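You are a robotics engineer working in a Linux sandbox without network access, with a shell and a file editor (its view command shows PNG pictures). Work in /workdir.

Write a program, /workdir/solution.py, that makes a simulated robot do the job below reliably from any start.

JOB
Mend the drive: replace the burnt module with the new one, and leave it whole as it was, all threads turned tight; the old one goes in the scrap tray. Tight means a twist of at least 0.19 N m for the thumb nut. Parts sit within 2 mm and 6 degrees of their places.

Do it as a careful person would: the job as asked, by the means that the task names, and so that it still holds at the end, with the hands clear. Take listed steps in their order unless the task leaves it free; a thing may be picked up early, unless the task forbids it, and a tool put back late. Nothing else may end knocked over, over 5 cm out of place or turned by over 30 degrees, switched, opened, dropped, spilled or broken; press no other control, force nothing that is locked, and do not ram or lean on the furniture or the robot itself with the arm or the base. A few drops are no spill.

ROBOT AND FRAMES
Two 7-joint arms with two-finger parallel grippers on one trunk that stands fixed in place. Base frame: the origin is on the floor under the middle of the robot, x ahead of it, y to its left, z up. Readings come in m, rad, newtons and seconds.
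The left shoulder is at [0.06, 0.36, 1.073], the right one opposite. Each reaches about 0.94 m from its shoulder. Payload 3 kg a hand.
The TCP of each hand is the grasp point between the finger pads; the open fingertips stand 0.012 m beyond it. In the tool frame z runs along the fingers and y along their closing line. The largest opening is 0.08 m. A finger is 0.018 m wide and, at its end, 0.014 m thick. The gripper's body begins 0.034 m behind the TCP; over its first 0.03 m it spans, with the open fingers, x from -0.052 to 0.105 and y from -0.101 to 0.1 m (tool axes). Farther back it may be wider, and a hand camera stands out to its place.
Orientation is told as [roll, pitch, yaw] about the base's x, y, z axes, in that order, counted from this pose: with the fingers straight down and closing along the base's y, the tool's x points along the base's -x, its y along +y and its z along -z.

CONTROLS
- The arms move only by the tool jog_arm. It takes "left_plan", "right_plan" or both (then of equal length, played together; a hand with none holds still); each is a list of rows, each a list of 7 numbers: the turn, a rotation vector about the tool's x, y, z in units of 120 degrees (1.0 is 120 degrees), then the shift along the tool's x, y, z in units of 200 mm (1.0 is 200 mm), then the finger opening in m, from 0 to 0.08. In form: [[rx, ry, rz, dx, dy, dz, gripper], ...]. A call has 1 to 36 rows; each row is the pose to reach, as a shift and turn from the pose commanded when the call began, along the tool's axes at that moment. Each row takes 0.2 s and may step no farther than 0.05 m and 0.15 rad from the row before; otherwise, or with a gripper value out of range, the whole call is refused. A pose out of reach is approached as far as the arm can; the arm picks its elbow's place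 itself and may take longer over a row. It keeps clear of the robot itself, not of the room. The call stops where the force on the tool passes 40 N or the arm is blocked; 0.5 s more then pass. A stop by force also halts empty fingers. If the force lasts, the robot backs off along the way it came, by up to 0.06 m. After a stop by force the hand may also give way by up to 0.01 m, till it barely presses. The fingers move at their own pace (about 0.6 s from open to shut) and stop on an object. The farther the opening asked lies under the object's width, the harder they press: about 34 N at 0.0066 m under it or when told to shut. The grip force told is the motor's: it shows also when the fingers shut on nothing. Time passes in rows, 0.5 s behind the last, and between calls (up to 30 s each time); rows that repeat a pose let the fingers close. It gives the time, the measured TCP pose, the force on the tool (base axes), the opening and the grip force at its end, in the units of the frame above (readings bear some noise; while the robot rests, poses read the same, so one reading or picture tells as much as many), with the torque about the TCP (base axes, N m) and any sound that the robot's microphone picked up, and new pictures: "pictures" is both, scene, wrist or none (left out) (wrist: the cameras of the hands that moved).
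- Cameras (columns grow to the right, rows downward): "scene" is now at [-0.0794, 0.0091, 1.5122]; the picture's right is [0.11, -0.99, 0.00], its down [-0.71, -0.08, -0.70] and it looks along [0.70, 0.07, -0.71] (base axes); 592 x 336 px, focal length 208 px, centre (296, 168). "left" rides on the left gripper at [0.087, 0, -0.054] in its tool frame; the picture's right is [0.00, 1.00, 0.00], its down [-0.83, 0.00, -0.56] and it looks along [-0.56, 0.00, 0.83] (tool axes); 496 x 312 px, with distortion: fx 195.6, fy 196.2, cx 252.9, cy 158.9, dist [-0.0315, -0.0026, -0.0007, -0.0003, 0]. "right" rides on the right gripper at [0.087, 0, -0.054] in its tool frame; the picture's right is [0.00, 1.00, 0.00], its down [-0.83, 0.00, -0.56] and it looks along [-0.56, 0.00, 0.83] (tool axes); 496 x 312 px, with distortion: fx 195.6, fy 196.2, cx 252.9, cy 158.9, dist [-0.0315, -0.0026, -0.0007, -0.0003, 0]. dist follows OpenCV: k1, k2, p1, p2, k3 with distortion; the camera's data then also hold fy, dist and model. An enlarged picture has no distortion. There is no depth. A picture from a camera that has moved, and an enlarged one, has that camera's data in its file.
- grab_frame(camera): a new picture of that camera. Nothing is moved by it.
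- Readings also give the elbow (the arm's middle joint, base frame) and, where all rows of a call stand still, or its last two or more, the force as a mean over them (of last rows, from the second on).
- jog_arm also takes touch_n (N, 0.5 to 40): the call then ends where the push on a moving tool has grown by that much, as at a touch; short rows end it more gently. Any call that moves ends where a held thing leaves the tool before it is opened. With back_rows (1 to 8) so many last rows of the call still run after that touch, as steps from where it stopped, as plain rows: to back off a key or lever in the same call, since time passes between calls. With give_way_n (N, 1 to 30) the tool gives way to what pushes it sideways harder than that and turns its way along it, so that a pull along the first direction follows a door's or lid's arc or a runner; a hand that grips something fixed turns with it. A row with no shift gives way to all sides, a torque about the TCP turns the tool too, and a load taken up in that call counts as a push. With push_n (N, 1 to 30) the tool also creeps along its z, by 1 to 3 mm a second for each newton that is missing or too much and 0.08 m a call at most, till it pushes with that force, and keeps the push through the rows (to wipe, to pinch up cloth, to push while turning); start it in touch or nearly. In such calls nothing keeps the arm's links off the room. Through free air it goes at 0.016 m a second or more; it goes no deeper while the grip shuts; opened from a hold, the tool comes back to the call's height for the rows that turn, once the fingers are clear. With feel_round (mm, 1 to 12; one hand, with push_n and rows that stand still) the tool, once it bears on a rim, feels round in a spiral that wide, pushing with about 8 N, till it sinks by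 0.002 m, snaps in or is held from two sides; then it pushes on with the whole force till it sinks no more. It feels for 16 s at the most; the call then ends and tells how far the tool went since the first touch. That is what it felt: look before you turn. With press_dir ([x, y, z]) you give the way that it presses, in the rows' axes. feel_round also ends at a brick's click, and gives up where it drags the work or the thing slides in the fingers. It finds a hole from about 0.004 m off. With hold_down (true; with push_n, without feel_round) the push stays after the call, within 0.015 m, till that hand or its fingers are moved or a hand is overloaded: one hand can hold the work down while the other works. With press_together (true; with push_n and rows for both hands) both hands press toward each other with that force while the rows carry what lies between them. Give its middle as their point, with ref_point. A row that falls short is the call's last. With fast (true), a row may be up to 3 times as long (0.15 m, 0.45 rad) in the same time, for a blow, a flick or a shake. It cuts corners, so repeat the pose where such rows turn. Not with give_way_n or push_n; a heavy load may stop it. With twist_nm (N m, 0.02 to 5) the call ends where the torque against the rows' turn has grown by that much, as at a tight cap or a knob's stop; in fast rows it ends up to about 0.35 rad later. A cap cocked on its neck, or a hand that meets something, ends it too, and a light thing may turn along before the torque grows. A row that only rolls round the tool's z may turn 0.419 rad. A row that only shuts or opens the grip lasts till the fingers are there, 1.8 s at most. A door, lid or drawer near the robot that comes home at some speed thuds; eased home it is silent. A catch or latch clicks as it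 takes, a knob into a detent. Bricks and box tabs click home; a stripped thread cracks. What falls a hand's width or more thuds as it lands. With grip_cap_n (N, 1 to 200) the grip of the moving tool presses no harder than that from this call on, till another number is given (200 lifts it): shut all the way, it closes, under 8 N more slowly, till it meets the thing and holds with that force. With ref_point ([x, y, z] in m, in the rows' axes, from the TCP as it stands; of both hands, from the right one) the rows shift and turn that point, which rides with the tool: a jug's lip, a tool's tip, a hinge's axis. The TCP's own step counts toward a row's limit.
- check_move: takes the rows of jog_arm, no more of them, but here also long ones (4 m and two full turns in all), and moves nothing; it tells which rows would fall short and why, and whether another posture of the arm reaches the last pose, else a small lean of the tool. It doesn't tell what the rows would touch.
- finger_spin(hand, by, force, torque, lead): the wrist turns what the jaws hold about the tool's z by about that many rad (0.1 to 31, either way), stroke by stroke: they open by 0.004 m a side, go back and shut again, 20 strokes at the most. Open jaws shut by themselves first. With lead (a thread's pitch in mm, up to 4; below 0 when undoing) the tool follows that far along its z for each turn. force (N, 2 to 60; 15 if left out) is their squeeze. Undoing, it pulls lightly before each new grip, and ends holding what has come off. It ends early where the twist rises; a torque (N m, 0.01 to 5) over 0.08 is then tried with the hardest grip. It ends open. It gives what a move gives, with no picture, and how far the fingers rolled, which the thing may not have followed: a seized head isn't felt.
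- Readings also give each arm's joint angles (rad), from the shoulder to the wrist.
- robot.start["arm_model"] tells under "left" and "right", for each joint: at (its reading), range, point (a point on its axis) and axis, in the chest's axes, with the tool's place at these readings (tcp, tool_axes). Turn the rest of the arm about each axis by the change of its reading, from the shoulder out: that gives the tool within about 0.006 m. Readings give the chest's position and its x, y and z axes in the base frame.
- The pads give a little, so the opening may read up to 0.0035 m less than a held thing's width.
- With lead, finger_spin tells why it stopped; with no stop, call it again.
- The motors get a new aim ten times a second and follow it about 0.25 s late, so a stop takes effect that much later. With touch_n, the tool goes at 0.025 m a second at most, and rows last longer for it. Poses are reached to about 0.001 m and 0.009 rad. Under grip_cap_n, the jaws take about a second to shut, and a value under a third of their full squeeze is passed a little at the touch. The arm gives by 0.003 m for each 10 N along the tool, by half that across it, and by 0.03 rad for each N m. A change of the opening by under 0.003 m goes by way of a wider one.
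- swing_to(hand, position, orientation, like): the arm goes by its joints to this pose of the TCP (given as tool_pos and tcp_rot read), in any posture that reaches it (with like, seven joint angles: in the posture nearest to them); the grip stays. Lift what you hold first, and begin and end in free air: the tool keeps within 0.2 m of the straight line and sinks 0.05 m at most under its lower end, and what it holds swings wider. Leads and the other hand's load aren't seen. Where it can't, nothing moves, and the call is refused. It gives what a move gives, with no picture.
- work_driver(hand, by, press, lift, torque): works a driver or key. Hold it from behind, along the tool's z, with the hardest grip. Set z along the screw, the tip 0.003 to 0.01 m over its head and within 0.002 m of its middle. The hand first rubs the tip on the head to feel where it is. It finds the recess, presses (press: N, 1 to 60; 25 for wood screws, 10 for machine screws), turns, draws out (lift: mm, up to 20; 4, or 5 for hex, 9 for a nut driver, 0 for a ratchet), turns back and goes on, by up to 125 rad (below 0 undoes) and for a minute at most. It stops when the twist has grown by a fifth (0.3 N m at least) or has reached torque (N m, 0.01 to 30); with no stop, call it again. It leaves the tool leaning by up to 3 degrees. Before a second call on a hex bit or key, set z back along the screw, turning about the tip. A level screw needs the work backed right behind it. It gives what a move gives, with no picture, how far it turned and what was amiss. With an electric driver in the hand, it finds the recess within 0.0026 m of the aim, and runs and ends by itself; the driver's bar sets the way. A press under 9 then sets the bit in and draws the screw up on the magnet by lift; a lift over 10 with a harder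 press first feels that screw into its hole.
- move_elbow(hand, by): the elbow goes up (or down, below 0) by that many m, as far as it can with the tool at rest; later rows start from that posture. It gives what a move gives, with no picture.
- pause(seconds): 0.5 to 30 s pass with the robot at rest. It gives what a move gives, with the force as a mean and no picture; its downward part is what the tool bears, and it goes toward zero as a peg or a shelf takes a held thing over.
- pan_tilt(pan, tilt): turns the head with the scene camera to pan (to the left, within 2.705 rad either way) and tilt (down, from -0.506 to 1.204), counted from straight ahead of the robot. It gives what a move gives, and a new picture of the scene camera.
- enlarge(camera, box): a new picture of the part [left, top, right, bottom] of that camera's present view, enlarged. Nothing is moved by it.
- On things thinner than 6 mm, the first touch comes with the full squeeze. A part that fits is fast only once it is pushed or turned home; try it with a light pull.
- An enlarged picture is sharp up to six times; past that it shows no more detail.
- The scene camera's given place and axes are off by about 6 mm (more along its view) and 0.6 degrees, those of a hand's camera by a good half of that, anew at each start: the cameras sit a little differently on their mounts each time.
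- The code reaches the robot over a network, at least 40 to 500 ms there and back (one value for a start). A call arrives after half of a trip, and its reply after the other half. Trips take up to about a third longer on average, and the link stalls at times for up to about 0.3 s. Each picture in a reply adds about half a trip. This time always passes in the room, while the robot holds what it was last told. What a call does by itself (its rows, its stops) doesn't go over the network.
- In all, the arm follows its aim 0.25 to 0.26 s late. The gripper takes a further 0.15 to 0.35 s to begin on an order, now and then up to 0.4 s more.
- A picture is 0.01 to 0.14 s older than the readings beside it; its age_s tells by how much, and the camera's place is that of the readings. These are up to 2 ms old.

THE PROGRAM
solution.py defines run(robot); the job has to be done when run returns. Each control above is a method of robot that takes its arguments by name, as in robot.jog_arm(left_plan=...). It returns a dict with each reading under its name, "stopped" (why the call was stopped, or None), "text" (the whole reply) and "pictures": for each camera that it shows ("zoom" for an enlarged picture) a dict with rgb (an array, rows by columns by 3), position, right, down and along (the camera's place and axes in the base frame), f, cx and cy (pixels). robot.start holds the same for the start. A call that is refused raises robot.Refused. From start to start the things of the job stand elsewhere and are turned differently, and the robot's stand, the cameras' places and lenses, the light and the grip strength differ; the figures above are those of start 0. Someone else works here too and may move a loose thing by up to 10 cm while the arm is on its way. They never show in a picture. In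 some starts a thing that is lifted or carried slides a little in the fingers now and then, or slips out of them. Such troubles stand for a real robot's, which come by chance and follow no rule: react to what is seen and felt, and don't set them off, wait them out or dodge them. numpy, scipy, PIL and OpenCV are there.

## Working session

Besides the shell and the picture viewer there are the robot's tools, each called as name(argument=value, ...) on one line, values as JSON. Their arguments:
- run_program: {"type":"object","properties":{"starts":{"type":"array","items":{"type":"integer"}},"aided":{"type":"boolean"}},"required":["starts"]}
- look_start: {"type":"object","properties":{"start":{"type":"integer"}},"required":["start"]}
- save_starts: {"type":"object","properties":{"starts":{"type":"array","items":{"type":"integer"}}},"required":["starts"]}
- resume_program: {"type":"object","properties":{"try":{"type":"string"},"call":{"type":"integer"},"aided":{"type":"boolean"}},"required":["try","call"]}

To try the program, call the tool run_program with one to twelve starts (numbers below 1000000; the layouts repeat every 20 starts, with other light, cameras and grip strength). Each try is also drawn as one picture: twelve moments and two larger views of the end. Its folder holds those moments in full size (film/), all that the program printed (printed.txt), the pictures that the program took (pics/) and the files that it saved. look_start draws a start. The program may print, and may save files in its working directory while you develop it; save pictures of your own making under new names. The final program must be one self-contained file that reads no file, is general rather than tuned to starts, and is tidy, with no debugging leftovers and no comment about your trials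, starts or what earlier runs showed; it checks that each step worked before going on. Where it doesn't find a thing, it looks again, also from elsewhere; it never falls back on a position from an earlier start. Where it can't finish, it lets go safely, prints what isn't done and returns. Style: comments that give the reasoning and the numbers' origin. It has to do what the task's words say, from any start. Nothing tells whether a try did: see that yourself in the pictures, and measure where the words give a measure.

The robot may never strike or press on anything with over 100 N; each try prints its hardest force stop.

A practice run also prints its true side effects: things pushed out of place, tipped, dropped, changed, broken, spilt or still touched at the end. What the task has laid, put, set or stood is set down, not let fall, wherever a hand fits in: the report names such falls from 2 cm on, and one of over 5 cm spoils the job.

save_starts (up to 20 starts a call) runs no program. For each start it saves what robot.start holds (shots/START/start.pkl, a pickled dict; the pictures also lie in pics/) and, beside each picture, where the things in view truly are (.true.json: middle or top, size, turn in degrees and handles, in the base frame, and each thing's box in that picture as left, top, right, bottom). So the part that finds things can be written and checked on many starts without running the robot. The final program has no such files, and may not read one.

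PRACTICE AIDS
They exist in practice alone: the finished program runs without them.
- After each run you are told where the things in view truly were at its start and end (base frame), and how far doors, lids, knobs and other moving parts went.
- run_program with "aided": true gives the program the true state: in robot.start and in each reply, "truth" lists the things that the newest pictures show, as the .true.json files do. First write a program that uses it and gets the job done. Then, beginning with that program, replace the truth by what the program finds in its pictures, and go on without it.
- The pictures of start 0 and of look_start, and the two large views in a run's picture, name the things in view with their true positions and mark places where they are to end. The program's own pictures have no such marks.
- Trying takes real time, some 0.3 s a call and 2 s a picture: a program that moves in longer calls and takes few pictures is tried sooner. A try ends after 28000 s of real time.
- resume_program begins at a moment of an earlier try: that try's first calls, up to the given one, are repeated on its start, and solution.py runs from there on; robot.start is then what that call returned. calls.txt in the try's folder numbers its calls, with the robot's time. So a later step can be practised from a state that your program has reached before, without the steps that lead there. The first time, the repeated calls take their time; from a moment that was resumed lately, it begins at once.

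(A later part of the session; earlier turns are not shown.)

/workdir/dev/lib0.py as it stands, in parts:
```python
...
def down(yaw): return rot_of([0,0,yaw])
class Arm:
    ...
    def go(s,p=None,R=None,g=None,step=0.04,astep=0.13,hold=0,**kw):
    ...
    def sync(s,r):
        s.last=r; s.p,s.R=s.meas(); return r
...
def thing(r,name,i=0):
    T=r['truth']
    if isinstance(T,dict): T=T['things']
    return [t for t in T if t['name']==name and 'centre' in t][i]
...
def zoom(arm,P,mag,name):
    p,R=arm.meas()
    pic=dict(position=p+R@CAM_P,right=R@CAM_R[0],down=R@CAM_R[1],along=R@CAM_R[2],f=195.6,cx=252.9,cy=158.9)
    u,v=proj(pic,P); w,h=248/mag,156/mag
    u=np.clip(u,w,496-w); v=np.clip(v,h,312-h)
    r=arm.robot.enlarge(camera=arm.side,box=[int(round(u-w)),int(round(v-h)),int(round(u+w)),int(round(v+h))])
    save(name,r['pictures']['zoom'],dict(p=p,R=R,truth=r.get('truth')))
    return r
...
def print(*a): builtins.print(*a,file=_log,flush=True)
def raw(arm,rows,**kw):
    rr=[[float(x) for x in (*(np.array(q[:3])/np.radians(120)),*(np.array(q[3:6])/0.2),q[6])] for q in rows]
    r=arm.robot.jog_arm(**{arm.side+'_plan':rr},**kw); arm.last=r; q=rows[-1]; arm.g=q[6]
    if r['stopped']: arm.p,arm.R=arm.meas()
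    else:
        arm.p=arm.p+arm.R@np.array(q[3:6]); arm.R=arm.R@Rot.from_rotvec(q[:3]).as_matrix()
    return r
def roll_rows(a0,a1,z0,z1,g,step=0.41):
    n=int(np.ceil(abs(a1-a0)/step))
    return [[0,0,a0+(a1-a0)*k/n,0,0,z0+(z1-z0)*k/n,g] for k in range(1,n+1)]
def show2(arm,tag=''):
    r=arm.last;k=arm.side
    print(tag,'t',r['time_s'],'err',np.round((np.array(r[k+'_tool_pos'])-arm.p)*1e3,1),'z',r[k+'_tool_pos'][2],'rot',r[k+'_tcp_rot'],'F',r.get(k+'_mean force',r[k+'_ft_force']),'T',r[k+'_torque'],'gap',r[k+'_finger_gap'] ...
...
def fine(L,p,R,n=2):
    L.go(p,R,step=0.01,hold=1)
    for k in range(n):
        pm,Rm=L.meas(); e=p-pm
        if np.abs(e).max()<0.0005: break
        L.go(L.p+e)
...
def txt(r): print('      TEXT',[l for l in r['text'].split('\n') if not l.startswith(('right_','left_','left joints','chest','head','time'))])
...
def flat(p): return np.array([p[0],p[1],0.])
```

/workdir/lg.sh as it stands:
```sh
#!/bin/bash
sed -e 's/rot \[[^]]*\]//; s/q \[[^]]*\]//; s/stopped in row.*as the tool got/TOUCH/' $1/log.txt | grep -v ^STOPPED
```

resume_program(try="runs/019_start3", call=336, aided=true)

```text
start 3: the program ran to its end; ended at 572 s after 96 calls; force stops 0; side effects: wj guard is still touched; wj drive nut1 is still touched; picture: runs/020_start3/film.png
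truly, at the start (base frame, m): motor drive middle [0.768, 0.138, 0.787], turned -129.0 degrees; new module middle [0.445, 0.008, 0.755], turned -60.0 degrees; drive heat sink middle [0.768, 0.138, 0.786], turned -129.0 degrees; drive fan middle [0.768, 0.138, 0.805], turned -129.0 degrees; finger guard middle [0.768, 0.138, 0.818], turned -129.0 degrees; thumb nut middle [0.791, 0.166, 0.83], turned -129.0 degrees; thumb nut middle [0.746, 0.11, 0.83], turned -129.0 degrees; scrap tray top [0.558, -0.093, 0.744], turned 166.0 degrees; scrap tray middle [0.558, -0.093, 0.752], turned 166.0 degrees; spares plate middle [0.445, 0.008, 0.744], turned -150.0 degrees; motor drive leaflet middle [0.798, -0.119, 0.873], turned -135.0 degrees
truly, at the end (base frame, m): motor drive middle [0.76, 0.145, 0.787], turned -142.0 degrees; new module middle [0.76, 0.145, 0.767], turned -142.0 degrees; drive heat sink middle [0.76, 0.145, 0.786], turned -142.0 degrees; drive fan middle [0.76, 0.146, 0.806], turned -142.0 degrees; finger guard middle [0.76, 0.146, 0.818], turned -142.0 degrees; thumb nut middle [0.544, 0.127, 0.747], turned -132.0 degrees; thumb nut middle [0.789, 0.168, 0.829], turned -107.0 degrees; burnt module middle [0.558, -0.092, 0.751], turned 166.0 degrees; scrap tray top [0.558, -0.093, 0.744], turned 166.0 degrees; mini reel middle [0.919, 0.285, 0.793], turned -135.0 degrees; mini reel middle [0.943, 0.309, 0.793], turned -135.0 degrees; placer nozzle middle [0.868, 0.371, 0.769], turned -135.0 degrees; reel stand middle [0.933, 0.343, 0.751], turned -135.0 degrees; placer nozzle middle [0.904, 0.408, 0.769], turned -135.0 degrees; motor drive leaflet middle [0.798, -0.119, 0.873], turned -135.0 degrees; scrap tray middle [0.558, -0.093, 0.752], turned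 166.0 degrees
```

```bash
cd /workdir; d=runs/020_start3; cat $d/log.txt | cut -c1-200; grep -h "turn[0-2] " runs/007_start3/log.txt runs/007_start0/log.txt | cut -c1-200 | head; cat runs/004_start1/printed.txt | grep -i -A3 "spin" | cut -c1-200 | head -20
```

```text
[0.098, 0.955, 0.236, 1.236, -0.239, 0.976, -1.075]
0 yaw -1.555 [0.02, 0.0, 0.02] [-0.32, -0.07, 0.59] [(-130.0, 0.74), (23.0, 0.822)] []
1 yaw -1.646 [0.03, 0.02, 0.03] [3.47, -0.5, 0.29] [(-130.0, 0.74), (18.0, 0.822)] []
2 yaw -1.749 [-0.01, -0.01, 0.03] [3.8, -0.06, -0.1] [(-130.0, 0.74), (12.0, 0.822)] []
3 yaw -1.854 [0.0, 0.04, 0.0] [3.98, -0.76, -0.15] [(-130.0, 0.74), (6.0, 0.822)] []
4 yaw -1.953 [-0.02, -0.01, -0.06] [1.78, 0.21, 0.33] [(-130.0, 0.74), (1.0, 0.822)] []
5 yaw -2.051 [-0.04, 0.02, 0.07] [-0.3, -0.49, -0.21] [(-130.0, 0.74), (-5.0, 0.822)] []
6 yaw -2.138 [0.38, 0.23, 0.16] [1.42, -1.06, 0.14] [(-132.0, 0.74), (-9.0, 0.822)] []
7 yaw -2.239 [0.37, 0.15, 0.16] [0.87, -3.39, 0.53] [(-132.0, 0.74), (-15.0, 0.822)] []
8 yaw -2.339 [0.39, 0.21, 0.09] [-0.15, -1.2, 0.07] [(-132.0, 0.74), (-20.0, 0.822)] []
9 yaw -2.44 [0.33, 0.27, 0.1] [-0.07, -2.42, 0.49] [(-133.0, 0.74), (-26.0, 0.822)] []
10 yaw -2.543 [0.28, 0.26, 0.21] [-0.07, -3.24, 0.28] [(-135.0, 0.74), (-31.0, 0.822)] []
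11 yaw -2.642 [0.27, 0.29, 0.16] [0.33, -2.63, 0.15] [(-138.0, 0.74), (-37.0, 0.822)] []
12 yaw -2.753 [0.05, -0.01, 0.03] [0.65, -3.09, -0.41] [(-138.0, 0.74), (-44.0, 0.822)] []
13 yaw -2.853 [0.1, 0.08, 0.12] [0.89, -2.66, -0.08] [(-138.0, 0.74), (-50.0, 0.822)] []
14 yaw -2.944 [0.26, 0.35, 0.26] [0.1, -3.5, 0.4] [(-141.0, 0.74), (-53.0, 0.822)] []
15 yaw -3.046 [0.23, 0.02, -0.04] [-0.06, -1.6, 0.95] [(-142.0, 0.74), (-61.0, 0.822)] []
16 yaw 3.135 [0.02, 0.06, 0.03] [-0.29, 0.43, 0.4] [(-142.0, 0.74), (-67.0, 0.822)] []
17 yaw 3.034 [0.01, 0.04, 0.02] [-0.42, 0.5, 0.08] [(-142.0, 0.74), (-73.0, 0.822)] []
18 yaw 2.934 [0.03, -0.02, 0.03] [-0.11, -0.43, 0.16] [(-142.0, 0.74), (-78.0, 0.822)] []
19 yaw 2.833 [0.04, 0.08, 0.01] [-0.57, -0.33, -0.09] [(-142.0, 0.74), (-84.0, 0.822)] []
20 yaw 2.732 [0.02, -0.02, 0.03] [-0.24, 0.31, 0.14] [(-142.0, 0.74), (-90.0, 0.822)] []
21 yaw 2.632 [0.06, 0.07, -0.01] [-0.18, -0.52, 0.0] [(-142.0, 0.74), (-96.0, 0.822)] []
22 yaw 2.532 [0.06, 0.03, 0.01] [-0.33, -0.57, -0.17] [(-142.0, 0.74), (-101.0, 0.822)] []
23 yaw 2.436 [0.03, 0.04, 0.04] [-4.04, -0.11, 0.1] [(-142.0, 0.74), (-107.0, 0.822)] []
turn0 t 15.1 err [-0.4  0.5 -0.3] z 0.8375 rot [0.0, 0.0, 1.396] F [-0.3, 0.2, 0.6] T [0.0, 0.0, -0.02] gap 0.0236 21.8 q [0.457, 0.967, -0.295, 1.222, 0.288, 0.993, 1.522] None []
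turn1 t 22.6 err [-0.4  0.4  0.5] z 0.8391 rot [0.0, 0.0, 1.398] F [-0.4, -0.3, -0.4] T [0.04, -0.03, 0.05] gap 0.0252 18.1 q [0.447, 0.962, -0.278, 1.222, 0.272, 0.993, 1.532] None []
turn2 t 30.6 err [-0.4 -0.1  0.2] z 0.8396 rot [-0.002, 0.0, 1.398] F [-0.1, 1.1, 0.3] T [0.02, -0.04, 0.03] gap 0.025 14.7 q [0.452, 0.96, -0.284, 1.225, 0.279, 0.991, 1.527] None []
turn0 t 89.6 err [-0.1  0.7  1. ] z 0.8388 rot [-0.002, -0.002, 1.311] F [3.3, -0.2, 3.3] T [0.05, 0.02, 0.03] gap 0.0236 22.8 q [0.604, 0.876, -0.337, 1.4, 0.325, 0.918, 1.492] None []
turn1 t 97.6 err [-0.5 -0.1  0.2] z 0.8388 rot [0.002, 0.002, 1.304] F [-0.7, -0.2, 0.2] T [-0.01, -0.01, -0.02] gap 0.0253 17.5 q [0.588, 0.874, -0.318, 1.395, 0.305, 0.923, 1.496] None []
turn2 t 105.0 err [-0.8  1.   0.3] z 0.8397 rot [0.0, -0.002, 1.309] F [2.8, 1.5, 0.2] T [0.05, -0.03, -0.03] gap 0.0252 17.3 q [0.6, 0.873, -0.333, 1.401, 0.318, 0.92, 1.494] None []
turn0 t 17.3 err [-9.   6.3  4.1] z 0.8419 rot [0.0, -0.005, 1.393] F [-0.7, 5.1, 0.2] T [0.0, -0.01, -0.06] gap 0.0237 20.2 q [0.342, 1.316, -0.141, 0.534, 0.138, 1.299, 1.662] None []
turn1 t 25.6 err [-9.9  3.7  5. ] z 0.8436 rot [0.002, -0.002, 1.396] F [-7.0, 0.2, 1.7] T [-0.04, 0.04, 0.01] gap 0.0239 9.7 q [0.349, 1.316, -0.155, 0.531, 0.155, 1.304, 1.663] None []
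turn2 t 34.4 err [-9.7  3.6  4.2] z 0.8436 rot [0.002, 0.0, 1.389] F [-6.7, 1.3, -0.3] T [0.01, -0.01, 0.03] gap 0.0248 15.9 q [0.344, 1.332, -0.15, 0.501, 0.152, 1.318, 1.66] None []
turn0 t 108.1 err [-0.8  2.4  0.5] z 0.8383 rot [0.002, -0.001, 1.259] F [-3.3, 5.0, 2.1] T [-0.06, -0.01, -0.01] gap 0.0235 20.3 q [0.487, 1.061, -0.188, 1.019, 0.185, 1.079, 1.564] None []
```

```bash
cd /workdir; cat > dev/e17.py <<'EOF'
def run(robot):
    L=Arm(robot,'left'); L.g=0.019
    def nut():
        r=zoom(L,L.p-Z*0.01,2.5,f'seat'); print('     ',[(t['yaw'],t['centre'],t['foot_top_z']) for t in r['truth'] if t['name'] in('thumb nut','motor drive','finger guard') and t['centre'][0]>0.7])
    raw(L,[[0,0,0,0,0,0,0.034]]); 
    q7=L.last['left_joint angles'][6]; print(q7)
    raw(L,roll_rows(0,-(1.6-q7),0,0,0.034)); L.go(L.p*[1,1,0]+Z*0.8455); show2(L,'back'); nut()
    S=4.712
    for k in range(6):
        raw(L,[[0,0,0,0,0,0,0.019]])
        r=raw(L,roll_rows(0,S,0,S/6283,0.019),twist_nm=0.12); show2(L,'turn'); nut()
        if r['stopped']: break
        if k in (0,5):
            p=L.p; L.go(L.p+Z*0.006,step=0.001,touch_n=4); show2(L,'pull'); L.go(p)
        raw(L,[[0,0,0,0,0,0,0.034]]+roll_rows(0,-S,0,0,0.034))
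    for k in range(4):
        raw(L,[[0,0,0,0,0,0,0.0]])
        for j in range(8):
            r=raw(L,roll_rows(0,S/8,0,S/8/6283,0.0,0.1),twist_nm=0.25); show2(L,'slow'); nut()
            if r['stopped']: return
        raw(L,[[0,0,0,0,0,0,0.034]]+roll_rows(0,-S,0,0,0.034))
EOF
cat dev/lib0.py dev/e17.py > solution.py
```

```text
(no output)
```

resume_program(try="runs/018_start3", call=280, aided=true)

```text
start 3: the program ran to its end; ended at 507 s after 71 calls; force stops 0; side effects: wj drive nut1 is still touched; picture: runs/021_start3/film.png
truly, at the start (base frame, m): motor drive middle [0.768, 0.138, 0.787], turned -129.0 degrees; new module middle [0.445, 0.008, 0.755], turned -60.0 degrees; drive heat sink middle [0.768, 0.138, 0.786], turned -129.0 degrees; drive fan middle [0.768, 0.138, 0.805], turned -129.0 degrees; finger guard middle [0.768, 0.138, 0.818], turned -129.0 degrees; thumb nut middle [0.791, 0.166, 0.83], turned -129.0 degrees; thumb nut middle [0.746, 0.11, 0.83], turned -129.0 degrees; scrap tray top [0.558, -0.093, 0.744], turned 166.0 degrees; scrap tray middle [0.558, -0.093, 0.752], turned 166.0 degrees; spares plate middle [0.445, 0.008, 0.744], turned -150.0 degrees; motor drive leaflet middle [0.798, -0.119, 0.873], turned -135.0 degrees
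truly, at the end (base frame, m): motor drive middle [0.765, 0.139, 0.787], turned -129.0 degrees; new module middle [0.765, 0.139, 0.767], turned -129.0 degrees; drive heat sink middle [0.765, 0.139, 0.786], turned -129.0 degrees; drive fan middle [0.765, 0.139, 0.806], turned -129.0 degrees; finger guard middle [0.765, 0.14, 0.818], turned -129.0 degrees; thumb nut middle [0.544, 0.127, 0.747], turned -132.0 degrees; thumb nut middle [0.788, 0.167, 0.83], turned 64.0 degrees; burnt module middle [0.558, -0.092, 0.751], turned 166.0 degrees; scrap tray top [0.558, -0.093, 0.744], turned 166.0 degrees; mini reel middle [0.919, 0.285, 0.793], turned -135.0 degrees; mini reel middle [0.943, 0.309, 0.793], turned -135.0 degrees; placer nozzle middle [0.868, 0.371, 0.769], turned -135.0 degrees; reel stand middle [0.933, 0.343, 0.751], turned -135.0 degrees; motor drive leaflet middle [0.798, -0.119, 0.873], turned -135.0 degrees; scrap tray middle [0.558, -0.093, 0.752], turned 166.0 degrees; spares plate middle [0.445, 0.008, 0.744], turned -150.0 degrees
```

```bash
cd /workdir; d=runs/021_start3; ./lg.sh $d | sed -e 's/err \[[^]]*\]//; s/the commanded pose.*one//' | cut -c1-200
```

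```text
-2.323
back t 408.1  z 0.8439  F [0.5, 0.4, 1.0] T [-0.01, 0.01, 0.0] gap 0.034 0.1  None []
      [(-129.0, [0.766, 0.139, 0.787], [0.74, 0.833]), (-129.0, [0.766, 0.139, 0.818], [0.813, 0.823]), (106.0, [0.788, 0.167, 0.836], [0.828, 0.843])]
turn t 413.1  z 0.843  F [3.0, 0.3, -0.4] T [-0.03, -0.05, -0.01] gap 0.0251 29.1  None []
      [(-129.0, [0.766, 0.139, 0.787], [0.74, 0.834]), (-130.0, [0.766, 0.139, 0.818], [0.813, 0.823]), (-165.0, [0.789, 0.167, 0.835], [0.828, 0.843])]
pull t 415.1  z 0.8433  F [1.9, 2.4, -0.3] T [-0.1, 0.04, 0.03] gap 0.0251 29.2  TOUCH []
turn t 424.3  z 0.8448  F [1.0, 2.6, -0.3] T [0.03, -0.11, 0.02] gap 0.025 32.0  None []
      [(-128.0, [0.764, 0.14, 0.787], [0.74, 0.833]), (-128.0, [0.764, 0.14, 0.818], [0.813, 0.823]), (-75.0, [0.786, 0.168, 0.834], [0.827, 0.842])]
turn t 432.1  z 0.8435  F [4.6, 1.5, -0.3] T [-0.09, -0.01, -0.01] gap 0.0251 33.1  None []
      [(-128.0, [0.764, 0.14, 0.787], [0.74, 0.834]), (-128.0, [0.764, 0.14, 0.818], [0.813, 0.823]), (13.0, [0.786, 0.168, 0.834], [0.826, 0.841])]
turn t 440.3  z 0.8426  F [1.9, 1.9, 0.2] T [0.01, -0.11, -0.02] gap 0.0249 28.9  None []
      [(-128.0, [0.764, 0.14, 0.787], [0.74, 0.833]), (-128.0, [0.764, 0.14, 0.818], [0.813, 0.823]), (101.0, [0.786, 0.168, 0.833], [0.825, 0.84])]
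turn t 448.1  z 0.8421  F [2.5, 2.3, 0.6] T [0.04, -0.01, -0.03] gap 0.0245 28.3  None []
      [(-129.0, [0.765, 0.14, 0.787], [0.74, 0.834]), (-129.0, [0.765, 0.139, 0.818], [0.813, 0.823]), (-172.0, [0.787, 0.168, 0.832], [0.825, 0.84])]
turn t 456.6  z 0.8415  F [2.5, 2.9, 0.1] T [0.11, -0.04, 0.01] gap 0.0238 22.1  None []
      [(-129.0, [0.765, 0.14, 0.787], [0.74, 0.833]), (-129.0, [0.766, 0.139, 0.818], [0.813, 0.823]), (-92.0, [0.788, 0.168, 0.831], [0.824, 0.839])]
pull t 458.6  z 0.8416  F [1.6, 1.1, 0.2] T [-0.03, 0.04, -0.01] gap 0.0238 21.8  TOUCH []
slow t 466.1  z 0.8417  F [-3.7, 4.7, 2.5] T [-0.04, -0.02, 0.02] gap 0.0234 36.9  None []
      [(-129.0, [0.765, 0.14, 0.787], [0.74, 0.834]), (-129.0, [0.765, 0.139, 0.818], [0.813, 0.823]), (-127.0, [0.788, 0.168, 0.831], [0.824, 0.839])]
slow t 468.1  z 0.8416  F [-2.4, 4.5, 0.3] T [-0.07, -0.03, 0.03] gap 0.0234 37.3  None []
      [(-129.0, [0.766, 0.139, 0.787], [0.74, 0.834]), (-129.0, [0.766, 0.139, 0.818], [0.813, 0.823]), (-160.0, [0.789, 0.167, 0.831], [0.824, 0.839])]
slow t 470.0  z 0.8415  F [1.3, 6.0, 0.7] T [-0.02, -0.03, 0.0] gap 0.0234 36.7  None []
      [(-130.0, [0.766, 0.139, 0.787], [0.74, 0.834]), (-130.0, [0.766, 0.139, 0.818], [0.813, 0.823]), (166.0, [0.789, 0.167, 0.831], [0.824, 0.839])]
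slow t 471.9  z 0.8415  F [2.0, 3.8, -0.7] T [-0.02, 0.04, -0.04] gap 0.0234 37.1  None []
      [(-130.0, [0.766, 0.139, 0.787], [0.74, 0.833]), (-130.0, [0.766, 0.139, 0.818], [0.813, 0.823]), (132.0, [0.789, 0.167, 0.831], [0.824, 0.839])]
slow t 473.7  z 0.8414  F [5.5, 3.0, 0.3] T [-0.03, 0.06, 0.03] gap 0.0234 36.4  None []
      [(-129.0, [0.766, 0.139, 0.787], [0.74, 0.834]), (-129.0, [0.766, 0.139, 0.818], [0.813, 0.823]), (99.0, [0.789, 0.167, 0.831], [0.823, 0.838])]
slow t 475.6  z 0.8413  F [5.0, 3.4, 0.0] T [0.01, 0.06, -0.03] gap 0.0234 37.1  None []
      [(-129.0, [0.765, 0.14, 0.787], [0.74, 0.834]), (-129.0, [0.766, 0.139, 0.818], [0.813, 0.823]), (65.0, [0.788, 0.168, 0.831], [0.823, 0.838])]
slow t 477.4  z 0.8411  F [4.8, 4.5, 0.9] T [0.01, 0.06, -0.05] gap 0.0234 37.6  None []
      [(-129.0, [0.765, 0.14, 0.787], [0.74, 0.834]), (-129.0, [0.766, 0.139, 0.818], [0.813, 0.823]), (31.0, [0.788, 0.168, 0.831], [0.823, 0.838])]
slow t 479.3  z 0.841  F [4.1, 1.0, 0.3] T [-0.02, 0.0, -0.02] gap 0.0234 36.8  None []
      [(-129.0, [0.765, 0.14, 0.787], [0.74, 0.833]), (-129.0, [0.765, 0.139, 0.818], [0.813, 0.823]), (-3.0, [0.788, 0.168, 0.831], [0.823, 0.838])]
slow t 486.4  z 0.8405  F [-6.4, 3.3, 1.4] T [-0.02, -0.07, 0.01] gap 0.0233 36.2  None []
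      [(-129.0, [0.765, 0.14, 0.787], [0.74, 0.834]), (-129.0, [0.766, 0.139, 0.818], [0.813, 0.823]), (-37.0, [0.788, 0.168, 0.831], [0.823, 0.838])]
slow t 488.2  z 0.8403  F [-2.1, 4.8, 0.5] T [-0.05, 0.02, 0.01] gap 0.0233 36.9  None []
      [(-130.0, [0.766, 0.14, 0.787], [0.74, 0.834]), (-130.0, [0.766, 0.139, 0.818], [0.813, 0.823]), (-71.0, [0.789, 0.167, 0.83], [0.823, 0.838])]
slow t 490.1  z 0.8405  F [0.1, 4.7, 0.1] T [-0.07, 0.0, 0.0] gap 0.0233 36.8  None []
      [(-130.0, [0.767, 0.139, 0.787], [0.74, 0.834]), (-130.0, [0.767, 0.139, 0.818], [0.813, 0.823]), (-104.0, [0.79, 0.167, 0.83], [0.823, 0.838])]
slow t 491.9  z 0.8402  F [6.4, 2.0, 0.0] T [-0.03, 0.11, 0.02] gap 0.0233 37.5  None []
      [(-130.0, [0.767, 0.139, 0.787], [0.74, 0.834]), (-130.0, [0.767, 0.14, 0.818], [0.813, 0.824]), (-138.0, [0.79, 0.167, 0.83], [0.823, 0.838])]
slow t 493.9  z 0.8401  F [2.7, 6.2, -0.2] T [-0.03, 0.01, 0.0] gap 0.0233 37.3  None []
      [(-130.0, [0.765, 0.139, 0.787], [0.74, 0.834]), (-129.0, [0.766, 0.14, 0.818], [0.812, 0.824]), (-172.0, [0.788, 0.167, 0.83], [0.823, 0.838])]
slow t 495.8  z 0.8399  F [5.3, 2.5, -0.5] T [0.0, 0.07, 0.0] gap 0.0233 36.9  None []
      [(-129.0, [0.764, 0.139, 0.787], [0.74, 0.834]), (-129.0, [0.765, 0.139, 0.818], [0.812, 0.824]), (155.0, [0.787, 0.167, 0.83], [0.823, 0.838])]
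slow t 497.6  z 0.84  F [6.0, 2.8, 0.1] T [-0.05, 0.06, 0.03] gap 0.0233 37.1  None []
      [(-129.0, [0.764, 0.139, 0.787], [0.74, 0.833]), (-129.0, [0.764, 0.14, 0.818], [0.812, 0.825]), (121.0, [0.787, 0.167, 0.83], [0.823, 0.838])]
slow t 499.5  z 0.8399  F [2.7, 1.7, 0.0] T [-0.01, 0.07, 0.11] gap 0.0233 36.3  None []
      [(-129.0, [0.764, 0.139, 0.787], [0.74, 0.833]), (-129.0, [0.764, 0.14, 0.818], [0.812, 0.825]), (87.0, [0.787, 0.167, 0.83], [0.822, 0.837])]
slow t 506.8  z 0.8399  F [0.0, 0.4, -0.1] T [-0.06, 0.01, -0.16] gap 0.0233 37.0  stopped in row 5 (left hand): the torque grew by the amount asked;  []
      [(-129.0, [0.765, 0.139, 0.787], [0.74, 0.833]), (-129.0, [0.765, 0.14, 0.818], [0.812, 0.825]), (64.0, [0.788, 0.167, 0.83], [0.822, 0.837])]
```

```bash
cd /workdir; tail -8 runs/021_start3/calls.txt; cat > dev/e18.py <<'EOF'
def run(robot):
    L=Arm(robot,'left'); L.g=0.0
    for k in range(40):
        raw(L,[[0,0,0.035,0,0,0,0.0]]*2); T=[L.last['left_torque'][2]]; h=[l for l in L.last['text'].split('\n') if 'hear' in l]
        for j in range(2):
            r=robot.pause(seconds=0.5); T.append(r['left_torque'][2]); h+=[l for l in r['text'].split('\n') if 'hear' in l]
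        r=zoom(L,L.p-Z*0.01,2.5,f'seat')
        print(k,'yaw',L.last['left_tcp_rot'][2],T,[(t['yaw'],t['foot_top_z']) for t in r['truth'] if t['name'] in('thumb nut','motor drive') and t['centre'][0]>0.7],h)
        if h: break
EOF
cat dev/lib0.py dev/e18.py > solution.py
```

```text
344 497.6 s jog_arm
345 497.7 s enlarge
346 499.5 s jog_arm
347 499.5 s enlarge
348 503.1 s jog_arm
349 504.3 s jog_arm
350 506.8 s jog_arm
351 506.8 s enlarge
```

resume_program(try="runs/021_start3", call=349, aided=true)

```text
start 3: the program ran to its end; ended at 632 s after 160 calls; force stops 0; side effects: wj drive nut1 is still touched; picture: runs/022_start3/film.png
truly, at the start (base frame, m): motor drive middle [0.768, 0.138, 0.787], turned -129.0 degrees; new module middle [0.445, 0.008, 0.755], turned -60.0 degrees; drive heat sink middle [0.768, 0.138, 0.786], turned -129.0 degrees; drive fan middle [0.768, 0.138, 0.805], turned -129.0 degrees; finger guard middle [0.768, 0.138, 0.818], turned -129.0 degrees; thumb nut middle [0.791, 0.166, 0.83], turned -129.0 degrees; thumb nut middle [0.746, 0.11, 0.83], turned -129.0 degrees; scrap tray top [0.558, -0.093, 0.744], turned 166.0 degrees; scrap tray middle [0.558, -0.093, 0.752], turned 166.0 degrees; spares plate middle [0.445, 0.008, 0.744], turned -150.0 degrees; motor drive leaflet middle [0.798, -0.119, 0.873], turned -135.0 degrees
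truly, at the end (base frame, m): motor drive middle [0.764, 0.138, 0.787], turned -132.0 degrees; new module middle [0.764, 0.138, 0.767], turned -132.0 degrees; drive heat sink middle [0.764, 0.138, 0.787], turned -132.0 degrees; drive fan middle [0.764, 0.139, 0.806], turned -132.0 degrees; finger guard middle [0.764, 0.139, 0.819], turned -132.0 degrees; thumb nut middle [0.544, 0.127, 0.747], turned -132.0 degrees; thumb nut middle [0.788, 0.165, 0.83], turned 7.0 degrees; burnt module middle [0.558, -0.092, 0.751], turned 166.0 degrees; scrap tray top [0.558, -0.093, 0.744], turned 166.0 degrees; mini reel middle [0.919, 0.285, 0.793], turned -135.0 degrees; mini reel middle [0.943, 0.309, 0.793], turned -135.0 degrees; placer nozzle middle [0.868, 0.371, 0.769], turned -135.0 degrees; reel stand middle [0.933, 0.343, 0.751], turned -135.0 degrees; mini reel middle [0.967, 0.333, 0.793], turned -135.0 degrees; placer nozzle middle [0.904, 0.408, 0.769], turned -135.0 degrees; motor drive leaflet middle [0.798, -0.119, 0.873], turned -135.0 degrees
```

```bash
cd /workdir; cat runs/022_start3/log.txt | cut -c1-200
```

```text
0 yaw 1.093 [0.12, 0.08, 0.05] [(-129.0, [0.74, 0.833]), (85.0, [0.822, 0.837])] []
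1 yaw 1.052 [0.09, 0.06, 0.01] [(-129.0, [0.74, 0.833]), (83.0, [0.822, 0.837])] []
2 yaw 1.017 [0.12, 0.1, 0.08] [(-129.0, [0.74, 0.834]), (81.0, [0.822, 0.837])] []
3 yaw 0.984 [0.14, 0.04, 0.07] [(-129.0, [0.74, 0.833]), (79.0, [0.822, 0.837])] []
4 yaw 0.952 [0.11, 0.05, 0.05] [(-129.0, [0.74, 0.833]), (77.0, [0.822, 0.837])] []
5 yaw 0.913 [0.07, 0.01, 0.02] [(-129.0, [0.74, 0.834]), (75.0, [0.822, 0.837])] []
6 yaw 0.878 [0.06, 0.02, 0.02] [(-130.0, [0.74, 0.834]), (73.0, [0.822, 0.837])] []
7 yaw 0.841 [0.07, 0.04, 0.05] [(-130.0, [0.74, 0.833]), (71.0, [0.822, 0.837])] []
8 yaw 0.813 [0.06, 0.02, 0.07] [(-129.0, [0.74, 0.834]), (69.0, [0.822, 0.837])] []
9 yaw 0.772 [0.13, 0.04, 0.02] [(-129.0, [0.74, 0.833]), (67.0, [0.822, 0.837])] []
10 yaw 0.738 [0.05, 0.08, 0.06] [(-129.0, [0.74, 0.834]), (65.0, [0.822, 0.837])] []
11 yaw 0.705 [0.13, 0.03, 0.06] [(-130.0, [0.74, 0.834]), (63.0, [0.822, 0.837])] []
12 yaw 0.667 [0.12, 0.13, 0.04] [(-130.0, [0.74, 0.833]), (61.0, [0.822, 0.837])] []
13 yaw 0.637 [0.16, 0.08, 0.06] [(-130.0, [0.74, 0.833]), (59.0, [0.822, 0.837])] []
14 yaw 0.599 [0.15, 0.09, 0.0] [(-130.0, [0.74, 0.833]), (57.0, [0.822, 0.837])] []
15 yaw 0.564 [0.12, 0.08, 0.05] [(-130.0, [0.74, 0.834]), (55.0, [0.822, 0.837])] []
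16 yaw 0.527 [0.14, 0.04, 0.04] [(-130.0, [0.74, 0.834]), (53.0, [0.822, 0.837])] []
17 yaw 0.495 [0.14, 0.08, 0.08] [(-131.0, [0.74, 0.834]), (51.0, [0.822, 0.837])] []
18 yaw 0.457 [0.13, 0.09, 0.05] [(-131.0, [0.74, 0.834]), (49.0, [0.822, 0.837])] []
19 yaw 0.424 [0.13, 0.11, 0.07] [(-131.0, [0.74, 0.834]), (47.0, [0.822, 0.837])] []
20 yaw 0.387 [0.15, 0.07, 0.02] [(-131.0, [0.74, 0.833]), (45.0, [0.822, 0.837])] []
21 yaw 0.352 [0.12, 0.08, 0.04] [(-131.0, [0.74, 0.834]), (43.0, [0.822, 0.837])] []
22 yaw 0.316 [0.16, 0.08, 0.06] [(-131.0, [0.74, 0.834]), (41.0, [0.822, 0.837])] []
23 yaw 0.288 [0.13, 0.08, 0.07] [(-131.0, [0.74, 0.834]), (39.0, [0.822, 0.837])] []
24 yaw 0.251 [0.18, 0.12, 0.06] [(-131.0, [0.74, 0.834]), (37.0, [0.822, 0.837])] []
25 yaw 0.216 [0.12, 0.1, 0.1] [(-131.0, [0.74, 0.834]), (35.0, [0.822, 0.837])] []
26 yaw 0.18 [0.13, 0.07, 0.09] [(-131.0, [0.74, 0.833]), (33.0, [0.822, 0.837])] []
27 yaw 0.143 [0.18, 0.01, 0.07] [(-131.0, [0.74, 0.833]), (31.0, [0.822, 0.837])] []
28 yaw 0.109 [0.18, 0.12, 0.08] [(-131.0, [0.74, 0.834]), (29.0, [0.822, 0.837])] []
29 yaw 0.077 [0.18, 0.12, 0.06] [(-131.0, [0.74, 0.833]), (27.0, [0.822, 0.837])] []
30 yaw 0.04 [0.13, 0.08, 0.11] [(-131.0, [0.74, 0.833]), (25.0, [0.822, 0.837])] []
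31 yaw 0.007 [0.16, 0.13, 0.1] [(-131.0, [0.74, 0.834]), (23.0, [0.822, 0.837])] []
32 yaw -0.031 [0.17, 0.07, 0.07] [(-132.0, [0.74, 0.834]), (21.0, [0.822, 0.837])] []
33 yaw -0.066 [0.22, 0.19, 0.12] [(-132.0, [0.74, 0.834]), (19.0, [0.822, 0.837])] []
34 yaw -0.105 [0.25, 0.21, 0.1] [(-132.0, [0.74, 0.834]), (17.0, [0.822, 0.837])] []
35 yaw -0.136 [0.18, 0.13, 0.08] [(-132.0, [0.74, 0.834]), (15.0, [0.822, 0.837])] []
36 yaw -0.17 [0.18, 0.08, 0.08] [(-132.0, [0.74, 0.834]), (13.0, [0.822, 0.837])] []
37 yaw -0.204 [0.19, 0.14, 0.1] [(-132.0, [0.74, 0.833]), (11.0, [0.822, 0.837])] []
38 yaw -0.241 [0.21, 0.11, 0.08] [(-132.0, [0.74, 0.834]), (9.0, [0.822, 0.837])] []
39 yaw -0.276 [0.2, 0.15, 0.04] [(-132.0, [0.74, 0.833]), (7.0, [0.822, 0.837])] []
```

```bash
cd /workdir; cat > dev/e19.py <<'EOF'
def run(robot):
    L=Arm(robot,'left'); Rr=Arm(robot,'right')
    nuts=[np.array(thing(robot.start,'thumb nut',i)['centre']) for i in range(2)]
    D=thing(robot.start,'motor drive'); yaw=np.radians(D['yaw'])
    Rr.go([0.35,-0.40,1.15])
    def state(tag):
        h=[l for l in L.last['text'].split('\n') if 'hear' in l]; T=L.last['left_torque'][2]; y=np.degrees(L.last['left_tcp_rot'][2]); st=L.last['stopped'] is not None; t=L.last['time_s']
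        r=zoom(L,L.p-Z*0.01,1.2,'x'); print(tag,'t',t,'tool',round(y,1),'T',T,st,[(t['name'][:5],t['yaw'],t['foot_top_z']) for t in r['truth'] if t['name'] in('thumb nut','motor drive','finger guard')],h)
    n=nuts[0]; L.go([n[0],n[1],0.88],down(yaw+np.pi),g=0.04); fine(L,flat(n)+Z*0.8395,L.R); L.go(g=0.0); state('grip')
    mode=int(D['yaw'])
    if mode==-129:
        for thr in (0.1,0.15,0.2,0.25,0.3,0.35,0.4,0.5,0.6):
            raw(L,roll_rows(0,0.8,0,0,0.0,0.03),twist_nm=thr); state(f'thr {thr}'); L.sync(robot.pause(seconds=3))
        for k in range(3):
            raw(L,roll_rows(0,0.5,0,0,0.0,0.05),push_n=15); state('push')
    elif mode==-119:
        for k in range(14):
            raw(L,[[0,0,-0.1,0,0,0,0.0]]); state('undo')
        for k in range(24):
            raw(L,[[0,0,0.1,0,0,0,0.0]]); state('redo')
    elif mode==-163:
        raw(L,roll_rows(0,-1.0,0,0,0.0)); state('undo')
        for tq in (0.19,0.25,0.35):
            r=robot.finger_spin(hand='left',by=3.0,torque=tq,lead=1.0); L.sync(r); txt(r); state(f'spin {tq}')
    else:
        for sp in (0.4,0.2,0.1,0.05):
            raw(L,roll_rows(0,-2.0,0,0,0.0)); state('undo')
            raw(L,roll_rows(0,1.5,0,0,0.0)) if sp<0.1 else None
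            raw(L,roll_rows(0,3.0 if sp>0.07 else 1.5,0,0,0.0,sp),twist_nm=0.12); state(f'speed {sp}')
EOF
cat dev/lib0.py dev/e19.py > solution.py
```

```text
(no output)
```

run_program(starts=[3,2,1,7], aided=true)

```text
start 3: the program ran to its end; ended at 68 s after 40 calls; force stops 0; side effects: wj drive nut0 is still touched; picture: runs/023_start3/film.png
truly, at the start (base frame, m): motor drive middle [0.768, 0.138, 0.787], turned -129.0 degrees; new module middle [0.445, 0.008, 0.755], turned -60.0 degrees; drive heat sink middle [0.768, 0.138, 0.786], turned -129.0 degrees; drive fan middle [0.768, 0.138, 0.805], turned -129.0 degrees; finger guard middle [0.768, 0.138, 0.818], turned -129.0 degrees; thumb nut middle [0.791, 0.166, 0.83], turned -129.0 degrees; thumb nut middle [0.746, 0.11, 0.83], turned -129.0 degrees; scrap tray top [0.558, -0.093, 0.744], turned 166.0 degrees; scrap tray middle [0.558, -0.093, 0.752], turned 166.0 degrees; spares plate middle [0.445, 0.008, 0.744], turned -150.0 degrees; motor drive leaflet middle [0.798, -0.119, 0.873], turned -135.0 degrees
truly, at the end (base frame, m): motor drive middle [0.768, 0.147, 0.787], turned -134.0 degrees; new module middle [0.445, 0.008, 0.755], turned -60.0 degrees; drive heat sink middle [0.768, 0.147, 0.786], turned -134.0 degrees; drive fan middle [0.768, 0.147, 0.805], turned -134.0 degrees; finger guard middle [0.768, 0.147, 0.818], turned -134.0 degrees; thumb nut middle [0.793, 0.172, 0.83], turned -135.0 degrees; thumb nut middle [0.743, 0.121, 0.83], turned -134.0 degrees; burnt module middle [0.768, 0.147, 0.767], turned -134.0 degrees; scrap tray top [0.558, -0.093, 0.744], turned 166.0 degrees; mini reel middle [0.919, 0.285, 0.793], turned -135.0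 degrees; mini reel middle [0.943, 0.309, 0.793], turned -135.0 degrees; placer nozzle middle [0.868, 0.371, 0.769], turned -135.0 degrees; reel stand middle [0.933, 0.343, 0.751], turned -135.0 degrees; mini reel middle [0.967, 0.333, 0.793], turned -135.0 degrees; motor drive leaflet middle [0.798, -0.119, 0.873], turned -135.0 degrees; placer nozzle middle [0.904, 0.408, 0.769], turned -135.0 degrees

start 2: the program ran to its end; ended at 60 s after 83 calls; force stops 0; side effects: wj drive nut0 is still touched; picture: runs/023_start2/film.png
truly, at the start (base frame, m): motor drive middle [0.66, 0.194, 0.787], turned -119.0 degrees; new module middle [0.415, 0.03, 0.755], turned -27.0 degrees; drive heat sink middle [0.66, 0.193, 0.786], turned -119.0 degrees; drive fan middle [0.66, 0.193, 0.805], turned -119.0 degrees; finger guard middle [0.66, 0.194, 0.818], turned -119.0 degrees; thumb nut middle [0.677, 0.225, 0.83], turned -119.0 degrees; thumb nut middle [0.643, 0.162, 0.83], turned -119.0 degrees; scrap tray top [0.53, -0.049, 0.744], turned -135.0 degrees; spares plate middle [0.415, 0.03, 0.744], turned -117.0 degrees; scrap tray middle [0.53, -0.049, 0.752], turned -135.0 degrees
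truly, at the end (base frame, m): motor drive middle [0.66, 0.194, 0.787], turned -122.0 degrees; new module middle [0.415, 0.03, 0.755], turned -27.0 degrees; drive heat sink middle [0.659, 0.193, 0.786], turned -122.0 degrees; drive fan middle [0.659, 0.193, 0.805], turned -122.0 degrees; finger guard middle [0.66, 0.194, 0.818], turned -122.0 degrees; thumb nut middle [0.679, 0.224, 0.83], turned -122.0 degrees; thumb nut middle [0.64, 0.163, 0.83], turned -122.0 degrees; scrap tray top [0.53, -0.049, 0.744], turned -135.0 degrees; motor drive leaflet middle [0.814, -0.012, 0.873], turned -136.0 degrees; mini reel middle [0.919, 0.356, 0.793], turned -135.0 degrees; placer nozzle middle [0.868, 0.442, 0.769], turned -135.0 degrees; mini reel middle [0.943, 0.38, 0.793], turned -135.0 degrees; scrap tray middle [0.53, -0.049, 0.752], turned -135.0 degrees; reel stand middle [0.933, 0.414, 0.751], turned -135.0 degrees; spares plate middle [0.415, 0.03, 0.744], turned -117.0 degrees; mini reel middle [0.967, 0.404, 0.793], turned -135.0 degrees

start 1: the program ran to its end; ended at 48 s after 13 calls; force stops 0; side effects: none; picture: runs/023_start1/film.png
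truly, at the start (base frame, m): motor drive middle [0.649, 0.241, 0.787], turned -163.0 degrees; new module middle [0.38, 0.078, 0.755], turned -38.0 degrees; drive heat sink middle [0.649, 0.24, 0.786], turned -163.0 degrees; drive fan middle [0.649, 0.24, 0.805], turned -163.0 degrees; finger guard middle [0.649, 0.241, 0.818], turned -163.0 degrees; thumb nut middle [0.683, 0.251, 0.83], turned -163.0 degrees; thumb nut middle [0.615, 0.23, 0.83], turned -163.0 degrees; scrap tray top [0.617, 0.023, 0.744], turned -25.0 degrees; motor drive leaflet middle [0.798, -0.049, 0.873], turned -135.0 degrees; scrap tray middle [0.617, 0.023, 0.752], turned -25.0 degrees; spares plate middle [0.38, 0.078, 0.744], turned -128.0 degrees
truly, at the end (base frame, m): motor drive middle [0.649, 0.241, 0.787], turned -163.0 degrees; new module middle [0.38, 0.078, 0.755], turned -38.0 degrees; drive heat sink middle [0.649, 0.24, 0.786], turned -163.0 degrees; drive fan middle [0.649, 0.24, 0.805], turned -163.0 degrees; finger guard middle [0.65, 0.241, 0.818], turned -163.0 degrees; thumb nut middle [0.684, 0.251, 0.83], turned -155.0 degrees; thumb nut middle [0.615, 0.23, 0.83], turned -163.0 degrees; burnt module middle [0.649, 0.24, 0.767], turned -163.0 degrees; scrap tray top [0.617, 0.023, 0.744], turned -25.0 degrees; scrap tray middle [0.617, 0.023, 0.752], turned -25.0 degrees; mini reel middle [0.919, 0.355, 0.793], turned -135.0 degrees; placer nozzle middle [0.868, 0.442, 0.769], turned -135.0 degrees; mini reel middle [0.943, 0.379, 0.793], turned -135.0 degrees; reel stand middle [0.933, 0.413, 0.751], turned -135.0 degrees; motor drive leaflet middle [0.798, -0.049, 0.873], turned -135.0 degrees; placer nozzle middle [0.904, 0.479, 0.769], turned -135.0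 degrees

start 7: the program ran to its end; ended at 25 s after 24 calls; force stops 0; side effects: wj drive nut0 is still touched; picture: runs/023_start7/film.png
truly, at the start (base frame, m): motor drive middle [0.64, 0.216, 0.787], turned -133.0 degrees; new module middle [0.394, 0.021, 0.755], turned -50.0 degrees; drive heat sink middle [0.641, 0.216, 0.786], turned -133.0 degrees; drive fan middle [0.641, 0.216, 0.805], turned -133.0 degrees; finger guard middle [0.64, 0.216, 0.818], turned -133.0 degrees; thumb nut middle [0.665, 0.242, 0.83], turned -133.0 degrees; thumb nut middle [0.616, 0.19, 0.83], turned -133.0 degrees; scrap tray top [0.527, -0.084, 0.744], turned -148.0 degrees; motor drive leaflet middle [0.808, -0.059, 0.873], turned -134.0 degrees; scrap tray middle [0.527, -0.084, 0.752], turned -148.0 degrees
truly, at the end (base frame, m): motor drive middle [0.639, 0.219, 0.787], turned -133.0 degrees; new module middle [0.394, 0.021, 0.755], turned -50.0 degrees; drive heat sink middle [0.639, 0.219, 0.786], turned -133.0 degrees; drive fan middle [0.639, 0.219, 0.805], turned -133.0 degrees; finger guard middle [0.639, 0.22, 0.818], turned -133.0 degrees; thumb nut middle [0.664, 0.245, 0.83], turned -133.0 degrees; thumb nut middle [0.614, 0.193, 0.83], turned -133.0 degrees; scrap tray top [0.527, -0.084, 0.744], turned -148.0 degrees; placer nozzle middle [0.868, 0.371, 0.769], turned -135.0 degrees; mini reel middle [0.919, 0.285, 0.793], turned -135.0 degrees; mini reel middle [0.943, 0.309, 0.793], turned -135.0 degrees; reel stand middle [0.933, 0.343, 0.751], turned -135.0 degrees; placer nozzle middle [0.904, 0.408, 0.769], turned -135.0 degrees; mini reel middle [0.967, 0.333, 0.793], turned -135.0 degrees; motor drive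 leaflet middle [0.808, -0.059, 0.873], turned -134.0 degrees; mini reel middle [0.991, 0.357, 0.793], turned -135.0 degrees
```

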